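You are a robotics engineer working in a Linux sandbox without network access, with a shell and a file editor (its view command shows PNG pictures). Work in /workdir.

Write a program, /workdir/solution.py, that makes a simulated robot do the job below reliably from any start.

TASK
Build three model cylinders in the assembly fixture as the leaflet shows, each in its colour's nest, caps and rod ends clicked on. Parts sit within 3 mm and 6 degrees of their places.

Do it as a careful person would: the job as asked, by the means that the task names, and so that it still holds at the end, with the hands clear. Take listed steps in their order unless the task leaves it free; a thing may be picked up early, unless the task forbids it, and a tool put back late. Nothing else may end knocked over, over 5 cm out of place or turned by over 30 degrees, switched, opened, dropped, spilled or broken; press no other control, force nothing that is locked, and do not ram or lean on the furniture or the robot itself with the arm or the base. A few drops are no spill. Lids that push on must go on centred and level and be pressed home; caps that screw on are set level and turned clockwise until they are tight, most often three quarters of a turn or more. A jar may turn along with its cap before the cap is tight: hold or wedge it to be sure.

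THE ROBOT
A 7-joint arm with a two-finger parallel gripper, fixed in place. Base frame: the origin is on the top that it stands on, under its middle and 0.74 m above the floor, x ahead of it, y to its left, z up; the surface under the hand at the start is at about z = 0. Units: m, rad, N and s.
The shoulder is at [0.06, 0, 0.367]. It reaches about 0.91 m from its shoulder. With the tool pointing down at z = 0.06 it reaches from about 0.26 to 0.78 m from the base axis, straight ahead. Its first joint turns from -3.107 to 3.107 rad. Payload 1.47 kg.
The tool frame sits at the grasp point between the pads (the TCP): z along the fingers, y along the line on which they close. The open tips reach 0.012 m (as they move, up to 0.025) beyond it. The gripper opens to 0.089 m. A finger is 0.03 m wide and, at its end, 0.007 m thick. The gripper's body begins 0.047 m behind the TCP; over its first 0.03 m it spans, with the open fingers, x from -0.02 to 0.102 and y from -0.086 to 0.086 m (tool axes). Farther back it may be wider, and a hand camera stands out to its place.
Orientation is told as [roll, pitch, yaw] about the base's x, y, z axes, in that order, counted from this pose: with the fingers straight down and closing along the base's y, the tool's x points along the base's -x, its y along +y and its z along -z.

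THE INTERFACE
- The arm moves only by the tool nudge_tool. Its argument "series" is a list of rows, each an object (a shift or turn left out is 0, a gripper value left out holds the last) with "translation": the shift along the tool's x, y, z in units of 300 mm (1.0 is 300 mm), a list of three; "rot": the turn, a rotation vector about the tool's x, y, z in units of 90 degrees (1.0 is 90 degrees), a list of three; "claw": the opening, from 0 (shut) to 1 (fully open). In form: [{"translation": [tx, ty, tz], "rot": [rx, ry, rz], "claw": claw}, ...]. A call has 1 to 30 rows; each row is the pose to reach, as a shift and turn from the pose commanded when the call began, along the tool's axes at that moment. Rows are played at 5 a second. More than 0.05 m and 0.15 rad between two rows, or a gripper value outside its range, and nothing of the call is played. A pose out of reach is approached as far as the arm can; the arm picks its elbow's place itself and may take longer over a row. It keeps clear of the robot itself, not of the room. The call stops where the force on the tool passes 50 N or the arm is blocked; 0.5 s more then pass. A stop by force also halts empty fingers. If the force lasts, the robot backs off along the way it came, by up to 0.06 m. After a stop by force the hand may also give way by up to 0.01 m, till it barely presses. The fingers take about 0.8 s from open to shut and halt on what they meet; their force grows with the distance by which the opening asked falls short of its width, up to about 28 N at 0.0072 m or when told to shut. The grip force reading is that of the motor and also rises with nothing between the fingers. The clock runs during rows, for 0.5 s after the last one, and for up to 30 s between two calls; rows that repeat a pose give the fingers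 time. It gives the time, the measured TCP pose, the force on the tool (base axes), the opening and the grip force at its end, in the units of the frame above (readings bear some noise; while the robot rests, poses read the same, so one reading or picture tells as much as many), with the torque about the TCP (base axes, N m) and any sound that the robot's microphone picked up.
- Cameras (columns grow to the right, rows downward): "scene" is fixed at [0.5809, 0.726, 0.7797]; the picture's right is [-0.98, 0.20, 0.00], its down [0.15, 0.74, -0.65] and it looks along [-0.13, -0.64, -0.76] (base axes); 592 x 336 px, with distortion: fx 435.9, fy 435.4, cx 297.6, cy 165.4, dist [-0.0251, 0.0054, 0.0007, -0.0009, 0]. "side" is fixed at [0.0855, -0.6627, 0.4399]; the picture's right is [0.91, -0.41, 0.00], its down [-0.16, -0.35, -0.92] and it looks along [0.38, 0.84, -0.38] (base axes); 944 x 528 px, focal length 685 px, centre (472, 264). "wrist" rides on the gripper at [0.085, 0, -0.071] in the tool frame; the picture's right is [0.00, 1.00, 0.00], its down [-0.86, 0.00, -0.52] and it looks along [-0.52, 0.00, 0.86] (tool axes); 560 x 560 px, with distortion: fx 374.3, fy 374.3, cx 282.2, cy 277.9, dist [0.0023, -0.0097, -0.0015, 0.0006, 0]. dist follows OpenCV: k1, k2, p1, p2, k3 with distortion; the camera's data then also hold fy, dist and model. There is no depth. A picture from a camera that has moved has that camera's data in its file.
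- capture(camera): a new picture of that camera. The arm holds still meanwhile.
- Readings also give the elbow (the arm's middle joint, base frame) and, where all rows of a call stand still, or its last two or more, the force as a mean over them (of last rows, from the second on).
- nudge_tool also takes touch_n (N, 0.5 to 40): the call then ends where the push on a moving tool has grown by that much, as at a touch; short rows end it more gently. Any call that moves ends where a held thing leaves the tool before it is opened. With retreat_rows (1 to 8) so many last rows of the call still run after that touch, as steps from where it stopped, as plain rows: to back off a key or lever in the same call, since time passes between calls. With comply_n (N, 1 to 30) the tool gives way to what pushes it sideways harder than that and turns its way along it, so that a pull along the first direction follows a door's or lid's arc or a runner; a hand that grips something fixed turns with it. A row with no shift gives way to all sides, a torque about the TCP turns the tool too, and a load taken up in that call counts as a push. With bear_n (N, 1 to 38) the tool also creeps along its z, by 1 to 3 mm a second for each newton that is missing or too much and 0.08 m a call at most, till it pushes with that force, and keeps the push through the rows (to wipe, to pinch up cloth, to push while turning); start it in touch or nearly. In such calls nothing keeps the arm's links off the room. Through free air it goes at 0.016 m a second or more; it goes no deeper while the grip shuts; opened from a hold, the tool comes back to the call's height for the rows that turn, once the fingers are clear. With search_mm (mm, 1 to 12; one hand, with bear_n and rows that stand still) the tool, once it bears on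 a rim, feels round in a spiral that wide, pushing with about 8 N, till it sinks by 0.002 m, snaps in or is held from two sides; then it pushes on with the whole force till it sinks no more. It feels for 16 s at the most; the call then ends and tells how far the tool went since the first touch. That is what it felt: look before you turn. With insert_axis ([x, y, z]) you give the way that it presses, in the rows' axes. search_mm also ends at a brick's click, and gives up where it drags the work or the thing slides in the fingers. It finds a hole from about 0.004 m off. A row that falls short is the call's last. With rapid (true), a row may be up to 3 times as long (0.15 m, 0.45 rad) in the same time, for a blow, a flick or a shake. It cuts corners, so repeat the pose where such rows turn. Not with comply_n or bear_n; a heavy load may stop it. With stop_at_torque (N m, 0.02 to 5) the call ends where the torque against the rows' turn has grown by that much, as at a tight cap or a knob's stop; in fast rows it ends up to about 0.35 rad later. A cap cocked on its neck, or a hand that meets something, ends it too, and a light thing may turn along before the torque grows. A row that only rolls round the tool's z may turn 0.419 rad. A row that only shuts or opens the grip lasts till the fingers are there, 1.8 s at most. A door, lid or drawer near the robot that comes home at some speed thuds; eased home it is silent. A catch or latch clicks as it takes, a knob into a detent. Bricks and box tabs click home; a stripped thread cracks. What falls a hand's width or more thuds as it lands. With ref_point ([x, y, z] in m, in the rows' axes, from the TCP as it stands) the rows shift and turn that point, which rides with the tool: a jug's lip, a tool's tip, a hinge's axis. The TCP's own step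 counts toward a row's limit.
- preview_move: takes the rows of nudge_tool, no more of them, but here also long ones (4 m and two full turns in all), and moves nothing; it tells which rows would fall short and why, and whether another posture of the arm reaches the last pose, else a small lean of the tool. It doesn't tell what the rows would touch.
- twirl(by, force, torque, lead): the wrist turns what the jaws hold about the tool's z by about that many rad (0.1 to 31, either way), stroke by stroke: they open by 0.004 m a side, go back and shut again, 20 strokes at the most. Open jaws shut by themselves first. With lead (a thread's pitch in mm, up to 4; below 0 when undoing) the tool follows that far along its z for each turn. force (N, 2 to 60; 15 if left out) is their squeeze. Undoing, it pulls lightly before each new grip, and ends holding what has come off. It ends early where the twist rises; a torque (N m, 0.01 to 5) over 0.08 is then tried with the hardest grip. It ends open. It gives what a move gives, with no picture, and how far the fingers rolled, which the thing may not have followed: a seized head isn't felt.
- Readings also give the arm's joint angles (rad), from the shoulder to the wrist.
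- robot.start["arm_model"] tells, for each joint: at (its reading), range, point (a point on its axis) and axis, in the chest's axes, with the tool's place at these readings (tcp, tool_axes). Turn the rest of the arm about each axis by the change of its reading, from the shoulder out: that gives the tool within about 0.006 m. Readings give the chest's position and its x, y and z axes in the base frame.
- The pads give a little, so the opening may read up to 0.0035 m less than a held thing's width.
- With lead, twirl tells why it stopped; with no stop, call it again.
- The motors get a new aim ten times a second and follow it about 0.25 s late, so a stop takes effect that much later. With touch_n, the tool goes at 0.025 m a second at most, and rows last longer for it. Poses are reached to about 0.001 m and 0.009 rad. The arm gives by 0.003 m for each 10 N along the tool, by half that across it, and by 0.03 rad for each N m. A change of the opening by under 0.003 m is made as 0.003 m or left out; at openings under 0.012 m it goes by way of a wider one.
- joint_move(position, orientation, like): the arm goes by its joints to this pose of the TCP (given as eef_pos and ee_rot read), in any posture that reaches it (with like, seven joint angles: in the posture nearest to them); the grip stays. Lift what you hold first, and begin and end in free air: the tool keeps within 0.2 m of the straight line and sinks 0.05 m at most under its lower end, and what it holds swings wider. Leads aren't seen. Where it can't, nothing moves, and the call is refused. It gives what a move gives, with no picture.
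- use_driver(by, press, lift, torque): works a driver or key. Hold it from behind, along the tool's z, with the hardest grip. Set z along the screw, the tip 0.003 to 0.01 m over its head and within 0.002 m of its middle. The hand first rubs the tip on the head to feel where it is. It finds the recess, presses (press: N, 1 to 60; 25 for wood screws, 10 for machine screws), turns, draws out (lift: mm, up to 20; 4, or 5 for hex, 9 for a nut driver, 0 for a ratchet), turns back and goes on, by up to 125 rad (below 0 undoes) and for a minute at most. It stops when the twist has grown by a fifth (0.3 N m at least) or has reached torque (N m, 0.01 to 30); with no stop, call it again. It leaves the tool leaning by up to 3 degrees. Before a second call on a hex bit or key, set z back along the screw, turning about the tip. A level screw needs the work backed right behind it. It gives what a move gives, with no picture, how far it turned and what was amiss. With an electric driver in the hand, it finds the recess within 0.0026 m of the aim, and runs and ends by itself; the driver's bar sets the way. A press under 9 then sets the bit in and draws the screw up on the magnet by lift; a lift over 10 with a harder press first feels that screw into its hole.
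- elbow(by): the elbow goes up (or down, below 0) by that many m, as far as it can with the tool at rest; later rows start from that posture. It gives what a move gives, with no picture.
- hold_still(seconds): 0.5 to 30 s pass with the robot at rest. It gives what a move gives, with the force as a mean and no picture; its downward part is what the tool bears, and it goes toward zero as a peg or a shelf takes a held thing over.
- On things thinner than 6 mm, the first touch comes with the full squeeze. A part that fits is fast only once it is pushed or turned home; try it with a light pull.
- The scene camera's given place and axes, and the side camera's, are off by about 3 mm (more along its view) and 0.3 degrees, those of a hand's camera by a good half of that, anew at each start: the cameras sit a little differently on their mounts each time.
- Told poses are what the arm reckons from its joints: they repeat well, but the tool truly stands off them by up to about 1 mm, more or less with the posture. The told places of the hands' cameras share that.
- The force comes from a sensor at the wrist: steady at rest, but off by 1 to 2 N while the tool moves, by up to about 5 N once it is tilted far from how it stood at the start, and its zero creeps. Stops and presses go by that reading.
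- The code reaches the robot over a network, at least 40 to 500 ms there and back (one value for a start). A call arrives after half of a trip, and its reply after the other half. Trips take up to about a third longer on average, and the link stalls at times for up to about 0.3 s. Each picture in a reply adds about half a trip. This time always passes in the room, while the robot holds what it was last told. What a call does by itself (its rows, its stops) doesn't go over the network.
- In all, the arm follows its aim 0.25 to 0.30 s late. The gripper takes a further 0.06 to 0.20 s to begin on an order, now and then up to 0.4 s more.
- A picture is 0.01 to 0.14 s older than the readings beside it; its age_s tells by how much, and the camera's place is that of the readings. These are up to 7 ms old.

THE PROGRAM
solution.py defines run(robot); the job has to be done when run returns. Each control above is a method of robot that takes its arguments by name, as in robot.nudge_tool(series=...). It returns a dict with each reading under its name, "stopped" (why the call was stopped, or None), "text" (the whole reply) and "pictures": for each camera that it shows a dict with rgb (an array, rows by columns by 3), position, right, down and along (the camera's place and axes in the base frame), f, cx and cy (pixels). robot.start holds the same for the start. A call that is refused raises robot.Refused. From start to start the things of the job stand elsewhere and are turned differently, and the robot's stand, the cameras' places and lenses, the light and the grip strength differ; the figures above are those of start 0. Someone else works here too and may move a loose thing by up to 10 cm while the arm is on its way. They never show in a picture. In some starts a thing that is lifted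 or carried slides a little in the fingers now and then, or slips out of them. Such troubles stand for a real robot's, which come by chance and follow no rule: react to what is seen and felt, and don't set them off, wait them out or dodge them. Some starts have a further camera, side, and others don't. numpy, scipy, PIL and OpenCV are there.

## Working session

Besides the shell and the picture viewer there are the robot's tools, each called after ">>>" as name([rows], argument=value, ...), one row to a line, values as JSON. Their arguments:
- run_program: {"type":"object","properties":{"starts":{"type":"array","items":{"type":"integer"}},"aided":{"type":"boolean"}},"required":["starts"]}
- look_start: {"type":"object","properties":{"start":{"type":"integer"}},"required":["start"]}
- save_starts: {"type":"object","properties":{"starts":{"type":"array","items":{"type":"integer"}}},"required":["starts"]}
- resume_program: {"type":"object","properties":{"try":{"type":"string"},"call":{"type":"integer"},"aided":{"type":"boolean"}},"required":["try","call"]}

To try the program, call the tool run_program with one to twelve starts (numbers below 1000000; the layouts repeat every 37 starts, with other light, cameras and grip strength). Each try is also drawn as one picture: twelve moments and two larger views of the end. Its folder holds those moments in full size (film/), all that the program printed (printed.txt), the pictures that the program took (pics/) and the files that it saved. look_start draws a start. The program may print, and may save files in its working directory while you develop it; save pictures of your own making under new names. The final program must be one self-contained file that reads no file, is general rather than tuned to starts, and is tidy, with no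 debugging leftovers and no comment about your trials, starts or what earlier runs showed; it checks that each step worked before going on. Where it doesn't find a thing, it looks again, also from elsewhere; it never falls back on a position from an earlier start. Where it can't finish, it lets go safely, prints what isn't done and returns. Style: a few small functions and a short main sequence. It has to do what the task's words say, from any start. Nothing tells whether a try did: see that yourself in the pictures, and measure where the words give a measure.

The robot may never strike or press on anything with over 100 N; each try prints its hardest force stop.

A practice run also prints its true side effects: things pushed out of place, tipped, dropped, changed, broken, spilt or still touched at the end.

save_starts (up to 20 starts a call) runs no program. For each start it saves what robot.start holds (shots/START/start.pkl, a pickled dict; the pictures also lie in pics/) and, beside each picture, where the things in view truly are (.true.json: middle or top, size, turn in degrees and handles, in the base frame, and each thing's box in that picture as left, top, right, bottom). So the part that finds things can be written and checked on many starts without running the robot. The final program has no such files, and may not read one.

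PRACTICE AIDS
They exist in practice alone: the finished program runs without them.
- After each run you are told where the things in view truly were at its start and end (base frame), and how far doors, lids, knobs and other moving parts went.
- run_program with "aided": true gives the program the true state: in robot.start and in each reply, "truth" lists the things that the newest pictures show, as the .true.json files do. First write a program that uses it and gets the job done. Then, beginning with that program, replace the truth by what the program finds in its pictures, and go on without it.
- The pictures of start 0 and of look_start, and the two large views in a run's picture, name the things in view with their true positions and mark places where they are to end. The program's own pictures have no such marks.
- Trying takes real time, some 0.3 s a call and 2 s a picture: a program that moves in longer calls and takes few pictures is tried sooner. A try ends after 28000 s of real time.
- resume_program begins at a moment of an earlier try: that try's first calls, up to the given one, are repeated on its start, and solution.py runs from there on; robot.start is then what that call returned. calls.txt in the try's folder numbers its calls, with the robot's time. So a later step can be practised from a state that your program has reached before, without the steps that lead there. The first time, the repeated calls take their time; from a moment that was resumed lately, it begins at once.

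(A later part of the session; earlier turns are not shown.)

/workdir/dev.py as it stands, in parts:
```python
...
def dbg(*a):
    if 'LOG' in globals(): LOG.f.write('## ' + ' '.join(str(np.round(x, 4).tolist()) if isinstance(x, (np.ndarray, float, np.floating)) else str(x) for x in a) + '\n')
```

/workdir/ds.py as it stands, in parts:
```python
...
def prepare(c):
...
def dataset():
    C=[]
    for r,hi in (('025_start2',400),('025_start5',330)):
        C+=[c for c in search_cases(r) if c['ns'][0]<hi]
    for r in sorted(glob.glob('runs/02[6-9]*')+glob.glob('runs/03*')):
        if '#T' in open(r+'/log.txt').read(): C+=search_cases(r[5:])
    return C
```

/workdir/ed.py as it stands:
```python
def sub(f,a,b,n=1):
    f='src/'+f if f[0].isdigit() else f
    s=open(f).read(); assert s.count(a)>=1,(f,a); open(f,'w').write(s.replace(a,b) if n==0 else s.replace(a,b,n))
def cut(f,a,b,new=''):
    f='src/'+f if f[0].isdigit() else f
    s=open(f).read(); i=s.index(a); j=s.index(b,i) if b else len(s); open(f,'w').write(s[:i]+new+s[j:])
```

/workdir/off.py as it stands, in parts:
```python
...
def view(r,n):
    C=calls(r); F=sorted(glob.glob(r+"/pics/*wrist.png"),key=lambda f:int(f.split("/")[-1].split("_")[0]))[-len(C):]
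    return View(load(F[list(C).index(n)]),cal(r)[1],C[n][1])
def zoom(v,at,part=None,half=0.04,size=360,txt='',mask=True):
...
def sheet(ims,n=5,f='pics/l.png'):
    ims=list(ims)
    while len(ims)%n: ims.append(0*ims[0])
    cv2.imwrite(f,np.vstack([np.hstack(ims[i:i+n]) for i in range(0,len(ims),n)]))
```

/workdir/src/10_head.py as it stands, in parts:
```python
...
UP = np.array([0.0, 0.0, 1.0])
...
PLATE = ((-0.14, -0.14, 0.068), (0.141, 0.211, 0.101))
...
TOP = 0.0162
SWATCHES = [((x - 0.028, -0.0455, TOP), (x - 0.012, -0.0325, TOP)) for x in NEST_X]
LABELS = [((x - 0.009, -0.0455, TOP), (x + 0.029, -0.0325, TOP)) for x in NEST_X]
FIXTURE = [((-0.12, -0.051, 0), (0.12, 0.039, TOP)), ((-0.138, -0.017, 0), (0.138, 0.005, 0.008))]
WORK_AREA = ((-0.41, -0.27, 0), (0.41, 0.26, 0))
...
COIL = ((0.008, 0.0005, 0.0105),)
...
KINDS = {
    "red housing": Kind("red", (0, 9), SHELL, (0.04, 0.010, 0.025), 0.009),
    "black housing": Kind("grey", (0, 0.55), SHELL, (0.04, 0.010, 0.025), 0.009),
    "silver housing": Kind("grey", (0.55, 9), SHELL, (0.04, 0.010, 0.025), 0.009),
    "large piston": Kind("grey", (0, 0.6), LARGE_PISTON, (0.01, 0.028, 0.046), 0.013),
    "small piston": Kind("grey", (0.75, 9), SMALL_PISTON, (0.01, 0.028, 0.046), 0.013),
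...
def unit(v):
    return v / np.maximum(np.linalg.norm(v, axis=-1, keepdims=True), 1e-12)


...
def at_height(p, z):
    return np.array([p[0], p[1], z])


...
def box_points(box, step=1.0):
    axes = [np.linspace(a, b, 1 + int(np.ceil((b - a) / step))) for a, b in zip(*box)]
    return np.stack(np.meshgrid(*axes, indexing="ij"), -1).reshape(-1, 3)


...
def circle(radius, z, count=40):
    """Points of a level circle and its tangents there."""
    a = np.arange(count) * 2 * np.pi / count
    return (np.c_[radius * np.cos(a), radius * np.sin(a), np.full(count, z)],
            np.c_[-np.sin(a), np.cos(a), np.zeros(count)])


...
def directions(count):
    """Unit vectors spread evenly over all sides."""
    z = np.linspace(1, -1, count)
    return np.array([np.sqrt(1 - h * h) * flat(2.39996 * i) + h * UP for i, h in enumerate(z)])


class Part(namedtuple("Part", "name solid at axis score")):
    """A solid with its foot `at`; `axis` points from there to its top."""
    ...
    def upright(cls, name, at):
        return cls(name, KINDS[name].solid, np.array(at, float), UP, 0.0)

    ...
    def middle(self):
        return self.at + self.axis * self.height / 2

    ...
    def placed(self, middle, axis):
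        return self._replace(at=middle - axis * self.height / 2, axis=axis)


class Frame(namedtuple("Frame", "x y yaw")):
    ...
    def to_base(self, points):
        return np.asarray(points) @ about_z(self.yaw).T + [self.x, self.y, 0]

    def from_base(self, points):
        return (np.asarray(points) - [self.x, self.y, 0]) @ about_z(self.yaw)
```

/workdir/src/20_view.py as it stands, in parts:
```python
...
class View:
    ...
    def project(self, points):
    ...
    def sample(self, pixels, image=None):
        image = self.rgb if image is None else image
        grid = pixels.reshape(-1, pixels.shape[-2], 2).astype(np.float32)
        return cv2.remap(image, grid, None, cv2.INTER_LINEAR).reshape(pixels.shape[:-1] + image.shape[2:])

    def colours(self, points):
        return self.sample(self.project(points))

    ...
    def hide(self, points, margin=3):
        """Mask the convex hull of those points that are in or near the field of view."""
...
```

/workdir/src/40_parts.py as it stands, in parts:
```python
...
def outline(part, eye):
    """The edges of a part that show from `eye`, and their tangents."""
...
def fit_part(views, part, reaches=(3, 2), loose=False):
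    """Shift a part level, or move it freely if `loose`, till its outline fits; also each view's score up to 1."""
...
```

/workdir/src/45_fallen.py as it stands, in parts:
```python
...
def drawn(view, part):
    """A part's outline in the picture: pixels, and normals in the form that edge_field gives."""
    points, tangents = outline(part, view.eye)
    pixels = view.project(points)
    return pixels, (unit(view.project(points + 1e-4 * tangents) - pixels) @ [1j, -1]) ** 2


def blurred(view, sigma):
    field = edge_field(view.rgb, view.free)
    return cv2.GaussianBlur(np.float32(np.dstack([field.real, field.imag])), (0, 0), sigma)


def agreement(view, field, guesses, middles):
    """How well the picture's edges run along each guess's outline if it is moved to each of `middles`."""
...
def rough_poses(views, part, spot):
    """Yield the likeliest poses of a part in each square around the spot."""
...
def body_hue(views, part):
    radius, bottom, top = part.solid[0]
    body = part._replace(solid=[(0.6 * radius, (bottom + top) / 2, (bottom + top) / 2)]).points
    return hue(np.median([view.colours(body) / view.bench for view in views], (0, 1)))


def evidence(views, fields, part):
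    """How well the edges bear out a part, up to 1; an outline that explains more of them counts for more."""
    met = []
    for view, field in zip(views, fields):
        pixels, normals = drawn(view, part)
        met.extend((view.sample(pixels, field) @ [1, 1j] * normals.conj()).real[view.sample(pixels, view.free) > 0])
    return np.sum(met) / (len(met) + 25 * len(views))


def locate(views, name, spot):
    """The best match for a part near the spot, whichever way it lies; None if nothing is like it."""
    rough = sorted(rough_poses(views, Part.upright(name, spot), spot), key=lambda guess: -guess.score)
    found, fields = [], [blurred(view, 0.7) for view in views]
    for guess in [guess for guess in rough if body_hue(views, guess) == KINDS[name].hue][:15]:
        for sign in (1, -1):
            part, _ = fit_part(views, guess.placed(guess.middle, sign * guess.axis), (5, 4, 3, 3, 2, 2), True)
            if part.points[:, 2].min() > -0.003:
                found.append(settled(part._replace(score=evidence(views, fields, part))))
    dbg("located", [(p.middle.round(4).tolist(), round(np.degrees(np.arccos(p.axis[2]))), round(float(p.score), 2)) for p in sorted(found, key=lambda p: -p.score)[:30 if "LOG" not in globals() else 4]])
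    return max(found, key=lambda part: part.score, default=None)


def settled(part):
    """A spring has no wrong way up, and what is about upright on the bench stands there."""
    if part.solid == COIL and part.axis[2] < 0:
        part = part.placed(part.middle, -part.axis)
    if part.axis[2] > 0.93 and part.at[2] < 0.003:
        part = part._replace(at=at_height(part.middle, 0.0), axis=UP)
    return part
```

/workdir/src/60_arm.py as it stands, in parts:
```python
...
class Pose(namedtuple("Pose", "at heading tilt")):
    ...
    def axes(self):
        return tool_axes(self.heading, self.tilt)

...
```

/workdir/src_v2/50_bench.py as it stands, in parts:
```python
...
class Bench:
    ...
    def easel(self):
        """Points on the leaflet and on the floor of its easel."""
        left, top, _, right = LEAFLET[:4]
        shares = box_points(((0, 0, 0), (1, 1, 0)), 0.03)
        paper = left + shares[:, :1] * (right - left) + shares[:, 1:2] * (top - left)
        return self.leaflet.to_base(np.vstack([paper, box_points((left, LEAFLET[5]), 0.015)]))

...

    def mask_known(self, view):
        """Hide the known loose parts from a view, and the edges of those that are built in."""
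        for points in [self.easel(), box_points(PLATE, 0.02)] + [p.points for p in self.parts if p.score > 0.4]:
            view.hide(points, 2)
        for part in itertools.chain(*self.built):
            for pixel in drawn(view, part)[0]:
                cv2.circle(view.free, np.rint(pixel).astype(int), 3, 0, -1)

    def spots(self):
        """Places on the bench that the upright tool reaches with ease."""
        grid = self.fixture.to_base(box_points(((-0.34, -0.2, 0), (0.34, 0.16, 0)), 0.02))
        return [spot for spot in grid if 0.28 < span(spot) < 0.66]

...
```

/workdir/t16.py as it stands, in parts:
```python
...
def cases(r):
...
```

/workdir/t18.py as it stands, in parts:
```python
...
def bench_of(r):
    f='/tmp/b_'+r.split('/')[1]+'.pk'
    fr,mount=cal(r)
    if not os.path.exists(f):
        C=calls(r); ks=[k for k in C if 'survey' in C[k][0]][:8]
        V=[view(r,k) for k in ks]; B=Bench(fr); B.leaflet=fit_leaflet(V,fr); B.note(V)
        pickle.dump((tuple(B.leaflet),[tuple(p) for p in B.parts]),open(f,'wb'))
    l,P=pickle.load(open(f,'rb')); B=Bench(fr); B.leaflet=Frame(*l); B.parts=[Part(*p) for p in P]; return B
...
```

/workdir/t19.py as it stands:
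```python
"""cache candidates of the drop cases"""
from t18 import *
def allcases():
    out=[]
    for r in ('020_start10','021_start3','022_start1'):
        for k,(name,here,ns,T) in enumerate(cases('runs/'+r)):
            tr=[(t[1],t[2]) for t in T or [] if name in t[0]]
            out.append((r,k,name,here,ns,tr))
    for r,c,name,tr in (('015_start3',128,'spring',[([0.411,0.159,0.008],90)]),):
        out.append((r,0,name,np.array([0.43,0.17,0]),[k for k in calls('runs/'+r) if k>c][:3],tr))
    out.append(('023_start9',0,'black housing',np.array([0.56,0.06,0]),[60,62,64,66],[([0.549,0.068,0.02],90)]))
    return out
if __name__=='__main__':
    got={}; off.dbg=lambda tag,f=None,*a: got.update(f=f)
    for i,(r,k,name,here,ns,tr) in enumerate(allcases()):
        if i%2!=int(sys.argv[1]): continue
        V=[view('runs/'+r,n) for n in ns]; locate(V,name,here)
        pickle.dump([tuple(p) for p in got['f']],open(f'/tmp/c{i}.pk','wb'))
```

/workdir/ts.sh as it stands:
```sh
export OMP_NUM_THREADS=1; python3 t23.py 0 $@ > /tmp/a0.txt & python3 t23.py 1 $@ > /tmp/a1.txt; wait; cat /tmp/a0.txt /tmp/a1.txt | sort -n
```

View /workdir/pics/l.png

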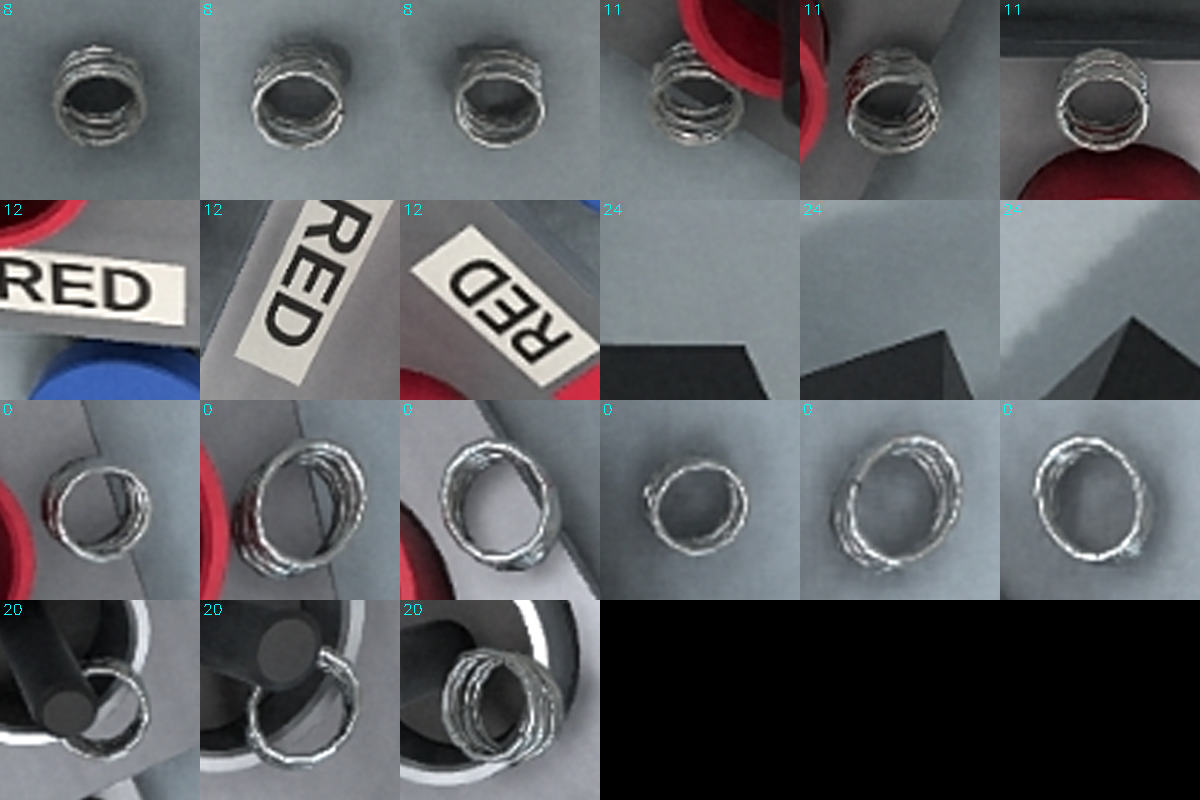

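```bash
cd /workdir; export OMP_NUM_THREADS=1; cat > t30.py <<'E'
from ds import *
C=dataset(); ims=[]
for i in (24,17,18):
    c=C[i]; V,tr,B=prepare(c); p=locate(V,'spring',c['spot']); print(p.middle,p.axis,p.score,B.fixture.from_base(p.middle))
    ims+=[zoom(v,p.middle,p,half=0.06,size=200,txt=f'{i}') for v in V]
c=C[27]; V,tr,B=prepare(c)
ims+=[zoom(v,B.nests[1],half=0.06,size=200) for v in V]
sheet(ims,6)
E
python3 t30.py; cat t20.py
```

```text
[0.13135528 0.22010525 0.06148893] [-0.01096576 -0.97335318  0.22904877] 0.154187050300855 [ 0.31838093 -0.04166412  0.06148893]
[0.54156285 0.24776287 0.04084476] [ 0.01225589 -0.64195292  0.7666461 ] 0.32279435046792265 [-0.09173254 -0.07068365  0.04084476]
[0.35417298 0.21710861 0.01939401] [ 0.00164374 -0.98849141  0.1512681 ] 0.3264452604045375 [ 0.09555451 -0.03940735  0.01939401]
from t19 import *
for i,(r,k,name,here,ns,tr) in enumerate(allcases()):
    V=[view('runs/'+r,n) for n in ns]; C=[Part(*p) for p in pickle.load(open(f'/tmp/c{i}.pk','rb'))]
    F=[blurred(v,0.7) for v in V]; rows=[]
    for q in C:
        a=[]; 
        for v,f in zip(V,F):
            px,n=drawn(v,q); ok=v.sample(px,v.free)>0; a.append((v.sample(px,f)@[1,1j]*n.conj()).real[ok])
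        a=np.concatenate(a); lean=np.degrees(np.arccos(q.axis[2]))
        near=[t for t in tr if np.linalg.norm(q.middle-t[0])<0.005]
        good=any(abs(lean-t[1])<20 or (name=='spring' and abs(180-lean-t[1])<20) for t in near)
        rows.append((round((a-0.2).sum()/len(V),1),round(float(a.mean()),2),round(float(q.score),2),round(lean),'OK' if good else 'near' if near else 'FP'))
    rows.sort(reverse=True)
    print(r[:3],k,name,*[[tuple(map(float,x[:4])) for x in rows if x[4]==c][:1] for c in ('OK','near','FP')],sep=' | ')
```

View /workdir/pics/l.png

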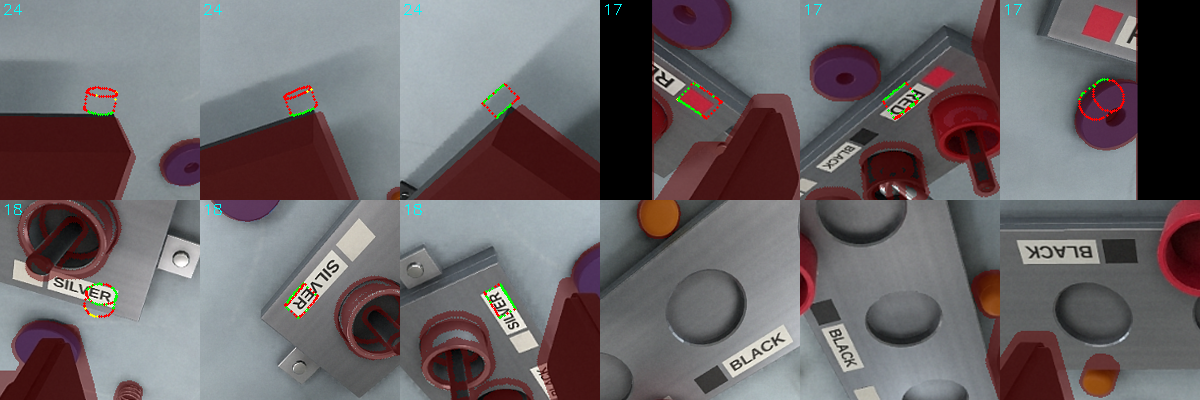

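```bash
cd /workdir; export OMP_NUM_THREADS=1; python3 - <<'E'
from ed import *
cut('50_bench.py','    def mask_known','    def spots','''    def mask_known(self, view):
        """Hide the known loose parts and the fixture's marks from a view, and the edges of what is built."""
        marks = [self.fixture.to_base(box_points(box)) for box in SWATCHES + LABELS + TABS]
        for points in marks + [self.easel(), box_points(PLATE, 0.02)] + [p.points for p in self.parts if p.score > 0.4]:
            view.hide(points, 2)
        rim = self.fixture.to_base(box_points(FIXTURE[0])[[1, 3, 7, 5, 1]])
        edges = [np.linspace(a, b, 200) for a, b in zip(rim, rim[1:])]
        edges += [outline(part, view.eye)[0] for part in itertools.chain(*self.built)]
        for pixel in view.project(np.vstack(edges)):
            cv2.circle(view.free, np.rint(pixel).astype(int), 3, 0, -1)

''')
sub('10_head.py','FIXTURE = [((-0.12, -0.051, 0), (0.12, 0.039, TOP)), ((-0.138, -0.017, 0), (0.138, 0.005, 0.008))]',
'''TABS = [((x - 0.009, -0.017, 0), (x + 0.009, 0.005, 0.008)) for x in (-0.129, 0.129)]
FIXTURE = [((-0.12, -0.051, 0), (0.12, 0.039, TOP))] + TABS''')
E
cat >> ds.py <<'E'
_dataset=dataset
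def dataset():
    C=_dataset()
    for r in ('020_start10','021_start3','022_start1'):
        B=bench_of('runs/'+r)
        for name,here,ns,T in cases('runs/'+r):
            if not T: continue
            built=[(i,BK.get(t[0],t[0])) for t in T for i in range(3) if BK.get(t[0],t[0]) in KINDS and t[2]<5 and np.linalg.norm(Part.upright(BK.get(t[0],t[0]),at_height(B.nests[i],KINDS[BK.get(t[0],t[0])].seat)).middle-t[1])<0.003]
            C.append(dict(run=r,name=name,spot=at_height(here,0),ns=ns[:1]+ns[2:],T=T,built=built))
    return C
E
cat > t23.py <<'E'
from ds import *
C=dataset(); part=int(sys.argv[1]); sel=sys.argv[2:]
exec(os.environ.get('X',''),off.__dict__)
got={}; off.dbg=lambda tag,f=None,*a: got.update({tag:f})
C=[(i,c) for i,c in enumerate(C) if not sel or str(i) in sel or c['name'].split()[-1] in sel or c['run'][:3] in sel]
for i,c in C[part::2]:
    V,tr,B=prepare(c); t0=time.time(); off.locate(V,c['name'],c['spot']); F=got['located']
    def cls(x):
        near=[t for t in tr if np.linalg.norm(t[0]-x[0])<0.005]
        return 'OK' if any(abs(t[1]-x[1])<20 or c['name']=='spring' and abs(180-t[1]-x[1])<20 for t in near) else 'near' if near else 'FP'
    best={k:max([x[2] for x in F if cls(x)==k],default=0) for k in ('OK','near','FP')}
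    b=max([x for x in F if cls(x)=='OK'],key=lambda x:x[2],default=None)
    err='e%.1f/%d'%(1000*min(np.linalg.norm(t[0]-b[0]) for t in tr),b[1]) if b else ''
    print('%2d %s %d %-14s'%(i,c['run'][1:3]+c['run'][9:],c['ns'][0],c['name']),[(round(t[0][2]*1000),t[1]) for t in tr],'OK %.2f near %.2f FP %.2f'%tuple(best.values()),err,'BAD' if tr and best['OK']<=max(best['near'],best['FP']) else '')
E
cat > cs.py <<'E'
"""compact summary of ts.sh output on stdin"""
import sys,re,collections
D=collections.defaultdict(lambda:([],[],[]))
for l in sys.stdin:
    m=re.match(r' ?(\d+) \d+ \d+ ([a-z ]+?) +(\[.*\]) OK (\S+) near (\S+) FP (\S+) ?(\S*) ?(BAD)?',l)
    if not m: print(l.strip()); continue
    d=D[m[2].split()[-1] if 'housing' in m[2] else m[2]]
    if m[3]!='[]': d[0].append(f"{m[1]}:{m[4][1:]}"+(f"~{m[5][1:]}" if float(m[5])>float(m[4])-0.02 and float(m[5]) else '')+('!' if 'BAD' in l else '')); d[2].append(m[7])
    d[1].append((float(m[6]),int(m[1])))
for k,d in D.items(): print(k,' '.join(d[0]),'| FP',' '.join('%d:%.2f'%x[::-1] for x in sorted(d[1])[::-1][:5]),*(['\n   ']+d[2] if len(sys.argv)>1 else []))
E
bash ts.sh | python3 cs.py
```

```text
housing 0:.59 1:.78 2:.58 3:.61 27:.72 28:.78 29:.65 30:.64 31:.67 32:.68 63:.73 64:.67 | FP 65:0.59 63:0.47 64:0.44 3:0.29 2:0.29
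large piston 4:.57 5:.58 6:.45 7:.61 33:.54 34:.52 62:.60 66:.62 68:.00! | FP 62:0.43 66:0.41 68:0.35 33:0.31 4:0.30
spring 8:.39 9:.00! 10:.42 11:.36 12:.33 13:.29 51:.44 52:.47 53:.29! | FP 53:0.36 51:0.35 52:0.30 10:0.29 15:0.28
small piston 40:.40 41:.41 42:.00! 61:.44 67:.43 | FP 67:0.34 61:0.31 50:0.28 42:0.23 40:0.21
cap 54:.72 55:.71 56:.74 | FP 54:0.31 55:0.26 56:0.00
rod end 57:.72 58:.00~.46! 59:.40~.43! | FP 58:0.67 59:0.26 57:0.00
```

```bash
cd /workdir; export OMP_NUM_THREADS=1; cat > t31.py <<'E'
from ds import *
C=dataset(); ims=[]
for i in map(int,sys.argv[1:]):
    c=C[i]; V,tr,B=prepare(c); p=locate(V,c['name'],c['spot']); print(i,c['name'],tr,p and (p.middle.round(4),p.axis.round(2),round(p.score,2)))
    at=tr[0][0] if tr else p.middle
    ims+=[zoom(v,at,p,half=0.035,size=200,txt=f'{i}') for v in V]
sheet(ims,6)
E
python3 t31.py 53 58 59 65 68 42 9 63
```

```text
53 spring [(array([0.452, 0.06 , 0.039]), 20)] (array([0.5638, 0.0925, 0.0052]), array([0., 0., 1.]), np.float64(0.36))
58 rod end [(array([0.519, 0.092, 0.025]), 92)] (array([0.5036, 0.2296, 0.0081]), array([-0.02, -0.03, -1.  ]), np.float64(0.67))
59 rod end [(array([0.435, 0.096, 0.025]), 0), (array([0.519, 0.092, 0.025]), 92)] (array([0.4335, 0.0962, 0.0228]), array([ 0.01,  0.02, -1.  ]), np.float64(0.43))
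65 silver housing [] (array([0.4399, 0.1536, 0.0195]), array([-0.33,  0.33,  0.89]), np.float64(0.59))
68 large piston [(array([ 0.487, -0.019,  0.016]), 90)] (array([0.4826, 0.0963, 0.0326]), array([ 0.02,  0.21, -0.98]), np.float64(0.35))
42 small piston [(array([0.485, 0.153, 0.039]), 36)] (array([0.5232, 0.137 , 0.0412]), array([-0.53,  0.52,  0.67]), np.float64(0.23))
9 spring [(array([0.711, 0.057, 0.006]), 0)] (array([ 0.6612, -0.0469,  0.0345]), array([-0.93, -0.34,  0.16]), np.float64(0.23))
63 red housing [(array([0.568, 0.106, 0.021]), 35)] (array([0.5672, 0.1065, 0.0203]), array([ 0.42, -0.42,  0.8 ]), np.float64(0.73))
```

View /workdir/pics/l.png

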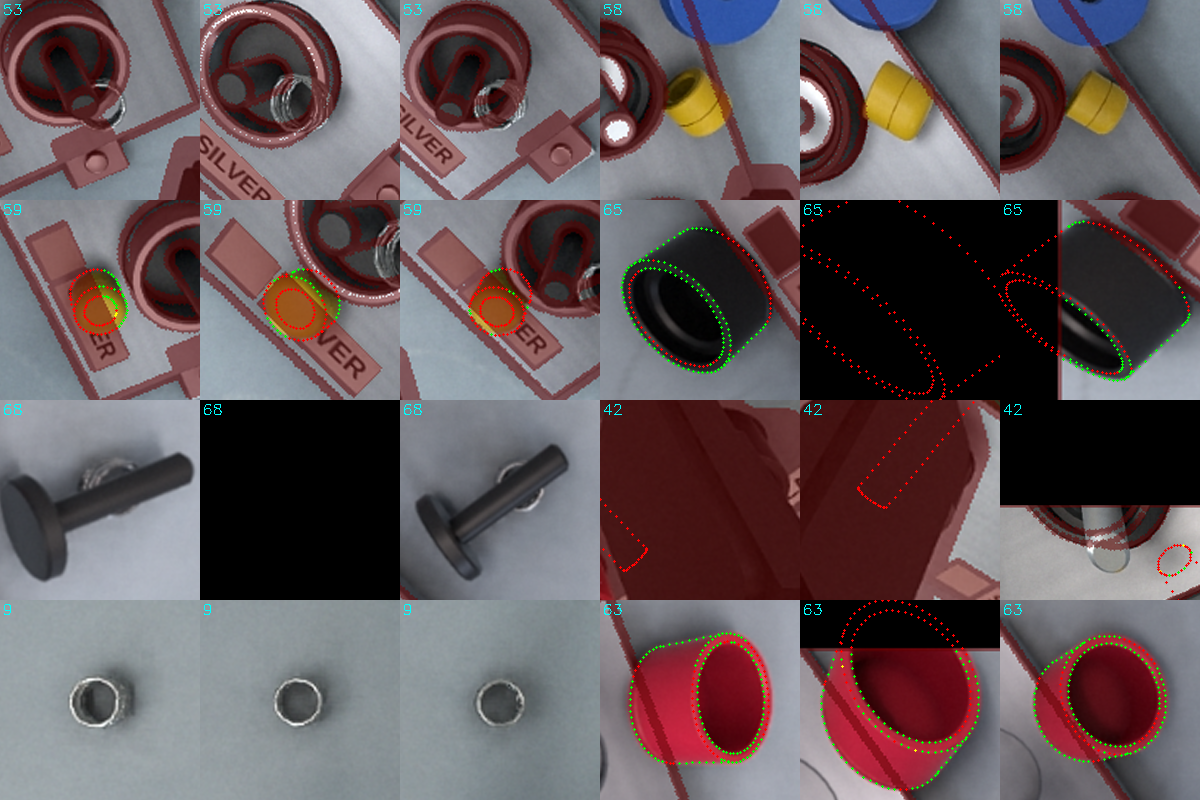

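```bash
cd /workdir; export OMP_NUM_THREADS=1; for v in 'S=COIL+((0.0068,0.0005,0.0005),(0.0068,0.0105,0.0105))' 'S=COIL+((0.0068,0.0005,0.0005),(0.0068,0.0105,0.0105))+tuple((0.008,z,z) for z in (0.003,0.0055,0.008))' 'S=((0.008,0.0005,0.0005),(0.008,0.0105,0.0105))+tuple((0.0068,z,z) for z in (0.0005,0.004,0.007,0.0105))' 'S=tuple((0.0074,z,z) for z in (0.001,0.004,0.007,0.01))'; do echo "$v"; X="$v
KINDS['spring']=KINDS['spring']._replace(solid=S); COIL=S" bash ts.sh 8 9 10 11 12 13 15 16 17 18 20 22 51 52 53 | python3 cs.py e; done
```

```text
S=COIL+((0.0068,0.0005,0.0005),(0.0068,0.0105,0.0105))
spring 8:.47 9:.56 10:.49 11:.41 12:.39 13:.36 51:.47 52:.56 53:.00! | FP 53:0.49 18:0.49 10:0.39 51:0.34 52:0.33 
    e0.8/0 e1.3/0 e0.9/0 e2.0/2 e1.4/4 e2.7/2 e2.4/3 e1.5/0 
S=COIL+((0.0068,0.0005,0.0005),(0.0068,0.0105,0.0105))+tuple((0.008,z,z) for z in (0.003,0.0055,0.008))
spring 8:.43 9:.59 10:.47 11:.39 12:.38 13:.35 51:.48 52:.59 53:.35! | FP 53:0.51 20:0.45 51:0.37 22:0.36 17:0.30 
    e0.9/0 e0.9/0 e0.8/0 e1.5/2 e1.2/6 e2.3/3 e1.2/8 e1.6/0 e1.8/22
S=((0.008,0.0005,0.0005),(0.008,0.0105,0.0105))+tuple((0.0068,z,z) for z in (0.0005,0.004,0.007,0.0105))
spring 8:.46 9:.66 10:.47 11:.38 12:.35 13:.30 51:.50 52:.61 53:.00! | FP 53:0.52 51:0.39 9:0.39 16:0.36 20:0.35 
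    e0.9/0 e3.7/4 e0.9/0 e2.0/4 e1.6/2 e3.1/8 e1.5/5 e2.9/5 
S=tuple((0.0074,z,z) for z in (0.001,0.004,0.007,0.01))
spring 8:.45 9:.64 10:.44 11:.37 12:.35 13:.31! 51:.48 52:.61 53:.00! | FP 53:0.53 20:0.41 9:0.41 22:0.37 16:0.37 
    e1.0/0 e2.3/3 e1.1/0 e1.8/3 e1.9/3 e2.3/11 e1.3/10 e2.7/5 
```

```bash
cd /workdir; export OMP_NUM_THREADS=1; sed -i 's/^C=dataset(); ims=\[\]/C=dataset(); ims=[]; exec(os.environ.get("X",""),off.__dict__)/' t31.py; sed -i 's/at=tr\[0\]\[0\] if tr else p.middle/at=tr[0][0] if tr and not os.environ.get("F") else p.middle/' t31.py; F=1 X="S=COIL+((0.0068,0.0005,0.0005),(0.0068,0.0105,0.0105))+tuple((0.008,z,z) for z in (0.003,0.0055,0.008))
KINDS['spring']=KINDS['spring']._replace(solid=S); COIL=S" python3 t31.py 20 22 17 18 57 58 
```

```text
20 spring [] (array([0.2547, 0.1193, 0.0097]), array([0.35, 0.08, 0.93]), np.float64(0.45))
22 spring [] (array([0.3992, 0.2328, 0.0135]), array([-0.01, -0.66,  0.75]), np.float64(0.36))
17 spring [] (array([0.5396, 0.2595, 0.0332]), array([-0.09, -0.65,  0.75]), np.float64(0.3))
18 spring [] (array([0.3693, 0.224 , 0.0346]), array([-0.03,  0.64,  0.77]), np.float64(0.17))
57 rod end [(array([0.505, 0.229, 0.009]), 180)] (array([0.5033, 0.2291, 0.0079]), array([-0.  , -0.06, -1.  ]), np.float64(0.72))
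58 rod end [(array([0.519, 0.092, 0.025]), 92)] (array([0.5036, 0.2296, 0.0081]), array([-0.02, -0.03, -1.  ]), np.float64(0.67))
```

View /workdir/pics/l.png

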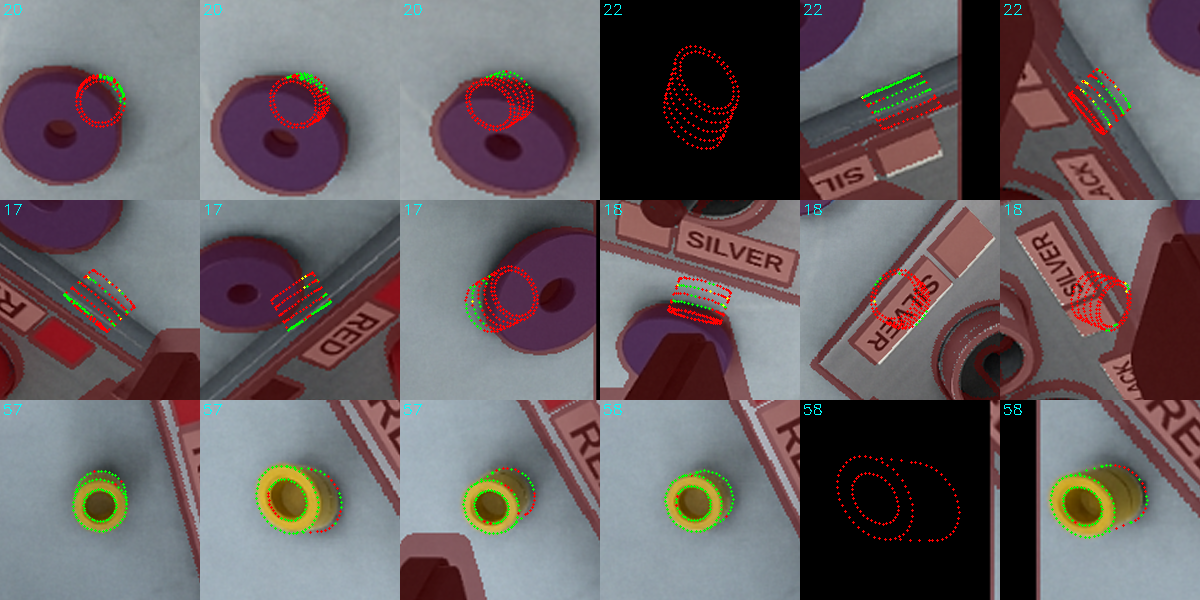

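```bash
cd /workdir; export OMP_NUM_THREADS=1; python3 - <<'E'
from ed import *
f='45_fallen.py'
cut(f,'def evidence','def settled','''def evidence(views, fields, part):
    """How well the edges bear out a part, up to 1; the more of its outline shows, the more it counts."""
    met, count = 0.0, 0.0
    for view, field in zip(views, fields):
        pixels, normals = drawn(view, part)
        met += (view.sample(pixels, field) @ [1, 1j] * normals.conj()).real.sum()
        count += 15 + np.where(view.sample(pixels, view.free), 1, 0.4).sum()
    return met / count + (hollowness(views, part) if part.name == "rod end" else 0.0)


def hollowness(views, part):
    """Above 0 if a part's foot shows and has a dark hole, below 0 if it shows and has none."""
    rings = [part._replace(solid=[(radius, 0, 0)]).points for radius in (0.002, 0.0072)]
    shades = [np.divide(*(np.median(view.colours(ring)) + 5 for ring in rings))
              for view in views if unit(part.at - view.eye) @ part.axis > 0.3]
    return np.clip(0.85 - np.array(shades), -0.1, 0.1).sum() / len(views)


def locate(views, name, spot):
    """The best match for a part near the spot, whichever way it lies; None if nothing is like it."""
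    model = Part(name, TURNS if name == "spring" else KINDS[name].solid, spot, UP, 0.0)
    rough = sorted(rough_poses(views, model, spot), key=lambda guess: -guess.score)
    found, fields = [], [blurred(view, 0.7) for view in views]
    for guess in [guess for guess in rough if body_hue(views, guess) == KINDS[name].hue][:15]:
        for sign in (1, -1):
            part, _ = fit_part(views, guess.placed(guess.middle, sign * guess.axis), (5, 4, 3, 3, 2, 2), True)
            if part.points[:, 2].min() > -0.003:
                found.append(settled(part._replace(score=evidence(views, fields, part))))
    dbg("located", [(p.middle.round(4).tolist(), round(np.degrees(np.arccos(p.axis[2]))), round(float(p.score), 2)) for p in sorted(found, key=lambda p: -p.score)[:30 if "LOG" not in globals() else 4]])
    return max(found, key=lambda part: part.score, default=None)


''')
sub(f,'if part.solid == COIL and','if part.name == "spring" and')
sub(f,'part._replace(at=at_height(part.middle, 0.0), axis=UP)','Part.upright(part.name, at_height(part.middle, 0.0))._replace(score=part.score)')
sub('10_head.py','LID = ','TURNS = COIL + ((0.0068, 0.0005, 0.0005), (0.0068, 0.0105, 0.0105), (0.008, 0.004, 0.004), (0.008, 0.007, 0.007))\nLID = ')
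E
bash ts.sh | python3 cs.py
```

```text
housing 0:.62 1:.82 2:.61 3:.64~.64! 27:.68 28:.83 29:.69 30:.67 31:.71 32:.72 63:.73 64:.70 | FP 63:0.50 65:0.48 64:0.45 3:0.30 2:0.29
large piston 4:.60 5:.62 6:.45 7:.65 33:.49 34:.35 62:.62 66:.66 68:.00! | FP 62:0.44 66:0.43 68:0.32 4:0.30 60:0.29
spring 8:.47 9:.62 10:.50 11:.38 12:.37 13:.33 51:.49 52:.63 53:.28! | FP 53:0.47 17:0.32 51:0.30 20:0.30 22:0.29
small piston 40:.39 41:.39 42:.00! 61:.46 67:.45 | FP 67:0.36 50:0.27 61:0.26 42:0.21 37:0.21
cap 54:.75 55:.70 56:.79 | FP 54:0.31 55:0.25 56:0.00
rod end 57:.88 58:.00~.51! 59:.37 | FP 58:0.67 59:0.15 57:0.00
```

```bash
cd /workdir; export OMP_NUM_THREADS=1; python3 - <<'E'
from ed import *
f='45_fallen.py'
sub(f,'count += 15 + np.where','count += 2500 * part.solid[0][0] + np.where')
E
bash ts.sh housing cap 34 | cut -c1-100; python3 t31.py 3 34 2 64
```

```text
 0 252 41 red housing    [(20, 90)] OK 0.50 near 0.00 FP 0.00 e1.6/92 
 1 252 70 red housing    [(13, 0)] OK 0.69 near 0.61 FP 0.00 e0.7/0 
 2 252 97 black housing  [(13, 0)] OK 0.50 near 0.43 FP 0.24 e0.8/0 
 3 252 124 silver housing [(13, 0)] OK 0.54 near 0.50 FP 0.25 e0.7/0 
27 255 45 red housing    [(29, 0)] OK 0.55 near 0.47 FP 0.00 e1.3/0 
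28 255 63 red housing    [(13, 0)] OK 0.69 near 0.61 FP 0.00 e0.5/0 
29 255 92 black housing  [(13, 0)] OK 0.57 near 0.51 FP 0.00 e0.7/0 
30 255 111 black housing  [(29, 0)] OK 0.56 near 0.50 FP 0.21 e1.7/1 
31 255 128 black housing  [(13, 0)] OK 0.59 near 0.54 FP 0.00 e1.0/0 
32 255 154 silver housing [(13, 0)] OK 0.60 near 0.53 FP 0.19 e0.9/0 
34 255 201 large piston   [(24, 0)] OK 0.28 near 0.17 FP 0.17 e0.7/0 
54 2010 62 cap            [(19, 12)] OK 0.60 near 0.44 FP 0.26 e1.7/11 
55 2010 79 cap            [(33, 52), (19, 12)] OK 0.54 near 0.39 FP 0.20 e1.4/11 
56 2010 96 cap            [(6, 0)] OK 0.64 near 0.48 FP 0.00 e1.5/0 
63 221 11 red housing    [(21, 35)] OK 0.61 near 0.55 FP 0.38 e1.2/37 
64 221 39 black housing  [(20, 28)] OK 0.58 near 0.52 FP 0.37 e0.9/28 
65 221 56 silver housing [] OK 0.00 near 0.00 FP 0.38  
3 silver housing [(array([0.38 , 0.106, 0.013]), 0)] (array([0.3796, 0.1063, 0.0125]), array([0., 0., 1.]), np.float64(0.54))
34 large piston [(array([0.463, 0.288, 0.024]), 0)] (array([0.4628, 0.2876, 0.0235]), array([0., 0., 1.]), np.float64(0.28))
2 black housing [(array([0.45 , 0.115, 0.013]), 0)] (array([0.4495, 0.1147, 0.0125]), array([0., 0., 1.]), np.float64(0.5))
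64 black housing [(array([0.44 , 0.153, 0.02 ]), 28)] (array([0.4398, 0.1536, 0.0194]), array([-0.33,  0.33,  0.89]), np.float64(0.58))
```

View /workdir/pics/l.png

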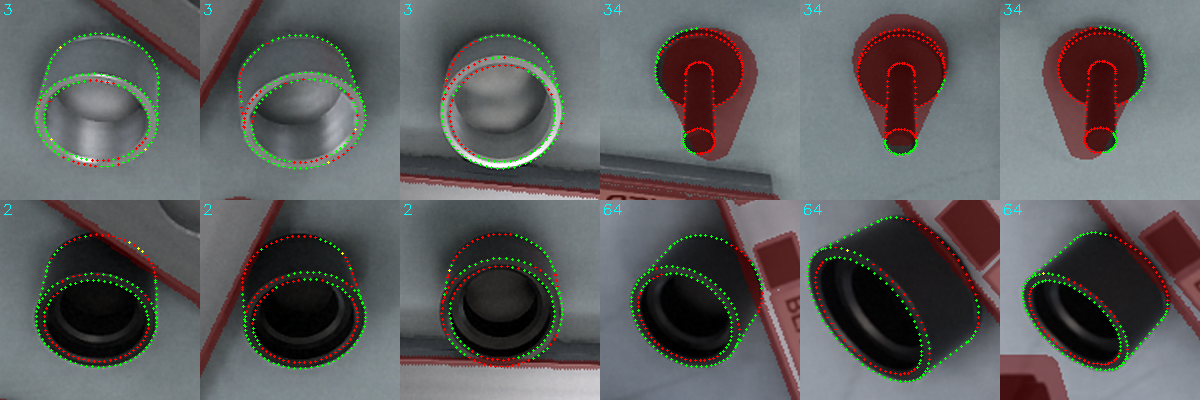

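```bash
cd /workdir; export OMP_NUM_THREADS=1; cat > t32.py <<'E'
from ds import *
C=dataset(); part=int(sys.argv[1]); rng=np.random.default_rng(0)
def variant(views,part,spot,thr,n,sigma=2.0):
    fields = [blurred(view, sigma) for view in views]; axes=directions(120)
    cell = box_points(((-0.026, -0.026, -0.02), (0.026, 0.026, 0.03)), 0.0025); out={k:[] for k in thr}
    for square in at_height(spot, 0.025) + box_points(((-0.081, -0.081, 0), (0.081, 0.081, 0)), 0.055):
        guesses = [part.placed(square, axis) for axis in axes]
        S = sum(agreement(view, field, guesses, square + cell) for view, field in zip(views, fields))
        S *= cell[:, 2:] + [guess.points[:, 2].min() for guess in guesses] > -0.003
        for t in thr:
            scores=S.copy()
            if t==0:
                out[t]+=[guesses[k]._replace(at=guesses[k].at + cell[scores[:, k].argmax()], score=scores[:, k].max()) for k in np.argsort(-scores.max(0))[:4]]; continue
            for _ in range(n):
                i,k=np.unravel_index(scores.argmax(),scores.shape); out[t].append(guesses[k]._replace(at=guesses[k].at+cell[i],score=scores[i,k]))
                scores[np.ix_(np.linalg.norm(cell-cell[i],axis=1)<0.012,abs(axes@axes[k])>t)]=0
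    return out
for i in [6,11,12,13,40,41,53,58,59,61,67,55][part::2]:
    c=C[i]; V,tr,B=prepare(c); res=[]
    for j in range(3):
        s=c['spot']+at_height(rng.uniform(-.01,.01,2),0); m=Part(c['name'],TURNS if c['name']=='spring' else KINDS[c['name']].solid,s,UP,0)
        o=variant(V,m,s,(0,0.96,0.85),6)
        row=[]
        for t,G in o.items():
            G=[g for g in sorted(G,key=lambda g:-g.score) if body_hue(V,g)==KINDS[c['name']].hue]
            ok=[k for k,g in enumerate(G) if np.linalg.norm(g.middle-tr[0][0])<0.006 and min(abs(np.degrees(np.arccos(sg*g.axis[2]))-tr[0][1]) for sg in (1,-1))<22]
            row.append(ok[0] if ok else None)
        res.append(row)
    print(i,c['name'],res)
E
python3 t32.py 0 > /tmp/a0.txt & python3 t32.py 1 > /tmp/a1.txt; wait; cat /tmp/a0.txt /tmp/a1.txt | sort -n
```

```text
6 large piston [[17, 19, None], [1, 1, 1], [13, 14, 10]]
11 spring [[0, 0, 0], [0, 0, 0], [0, 0, 0]]
12 spring [[0, 0, 0], [0, 0, 0], [0, 0, 0]]
13 spring [[0, 0, 0], [1, 1, 1], [0, 0, 0]]
40 small piston [[0, 0, 0], [0, 0, 0], [0, 0, 0]]
41 small piston [[0, 0, 0], [0, 0, 0], [0, 0, 0]]
53 spring [[13, 20, 16], [None, None, None], [11, 13, 13]]
55 cap [[None, None, 6], [8, 12, 12], [None, None, None]]
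58 rod end [[7, 8, 3], [None, 3, 2], [None, 11, 6]]
59 rod end [[4, 6, 5], [8, 12, 8], [4, 6, 4]]
61 small piston [[0, 0, 0], [0, 0, 0], [0, 0, 0]]
67 small piston [[None, None, None], [0, 0, 0], [None, None, None]]
```

```bash
cd /workdir; export OMP_NUM_THREADS=1; python3 - <<'E'
from ed import *
sub('t32.py','def variant(views,part,spot,thr,n,sigma=2.0):','def variant(views,part,spot,thr,n,sigma=2.0,nd=120):')
sub('t32.py','axes=directions(120)','axes=directions(nd)')
sub('t32.py',"o=variant(V,m,s,(0,0.96,0.85),6)","t0=time.time(); o={(sg,nd):variant(V,m,s,(0.9,),4,sg,nd)[0.9] for sg,nd in ((3,120),(2,320),(3,320))}")
sub('t32.py',"[6,11,12,13,40,41,53,58,59,61,67,55]","[6,13,40,53,58,59,67,55]")
sub('t32.py',"print(i,c['name'],res)","print(i,c['name'],res,round(time.time()-t0))")
E
python3 t32.py 0 > /tmp/a0.txt & python3 t32.py 1 > /tmp/a1.txt; wait; cat /tmp/a0.txt /tmp/a1.txt | sort -n; python3 t31.py 6 55 67 53
```

```text
6 large piston [[None, 0, 2], [3, 0, 1], [18, 0, 2]] 28
13 spring [[0, 0, 0], [0, 0, 0], [0, 0, 0]] 38
40 small piston [[0, 0, 0], [1, 0, 0], [0, 0, 0]] 25
53 spring [[11, 13, 16], [16, 16, 19], [15, 13, None]] 43
55 cap [[None, 8, 8], [9, 8, 8], [4, 4, 4]] 36
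58 rod end [[None, 3, 3], [None, 3, None], [None, 6, 7]] 27
59 rod end [[5, 5, 5], [5, None, None], [3, 5, 5]] 24
67 small piston [[8, 4, 4], [None, 0, 0], [None, None, None]] 26
6 large piston [(array([0.399, 0.114, 0.028]), 37)] (array([0.3989, 0.1144, 0.0284]), array([ 0.03, -0.61,  0.8 ]), np.float64(0.39))
55 cap [(array([0.498, 0.149, 0.033]), 52), (array([0.558, 0.102, 0.019]), 12)] (array([0.5566, 0.1018, 0.0187]), array([ 0.08, -0.17,  0.98]), np.float64(0.54))
67 small piston [(array([0.467, 0.091, 0.021]), 91)] (array([0.4677, 0.09  , 0.0196]), array([-0.97,  0.25, -0.03]), np.float64(0.41))
53 spring [(array([0.452, 0.06 , 0.039]), 20)] (array([0.5643, 0.093 , 0.0052]), array([0., 0., 1.]), np.float64(0.45))
```

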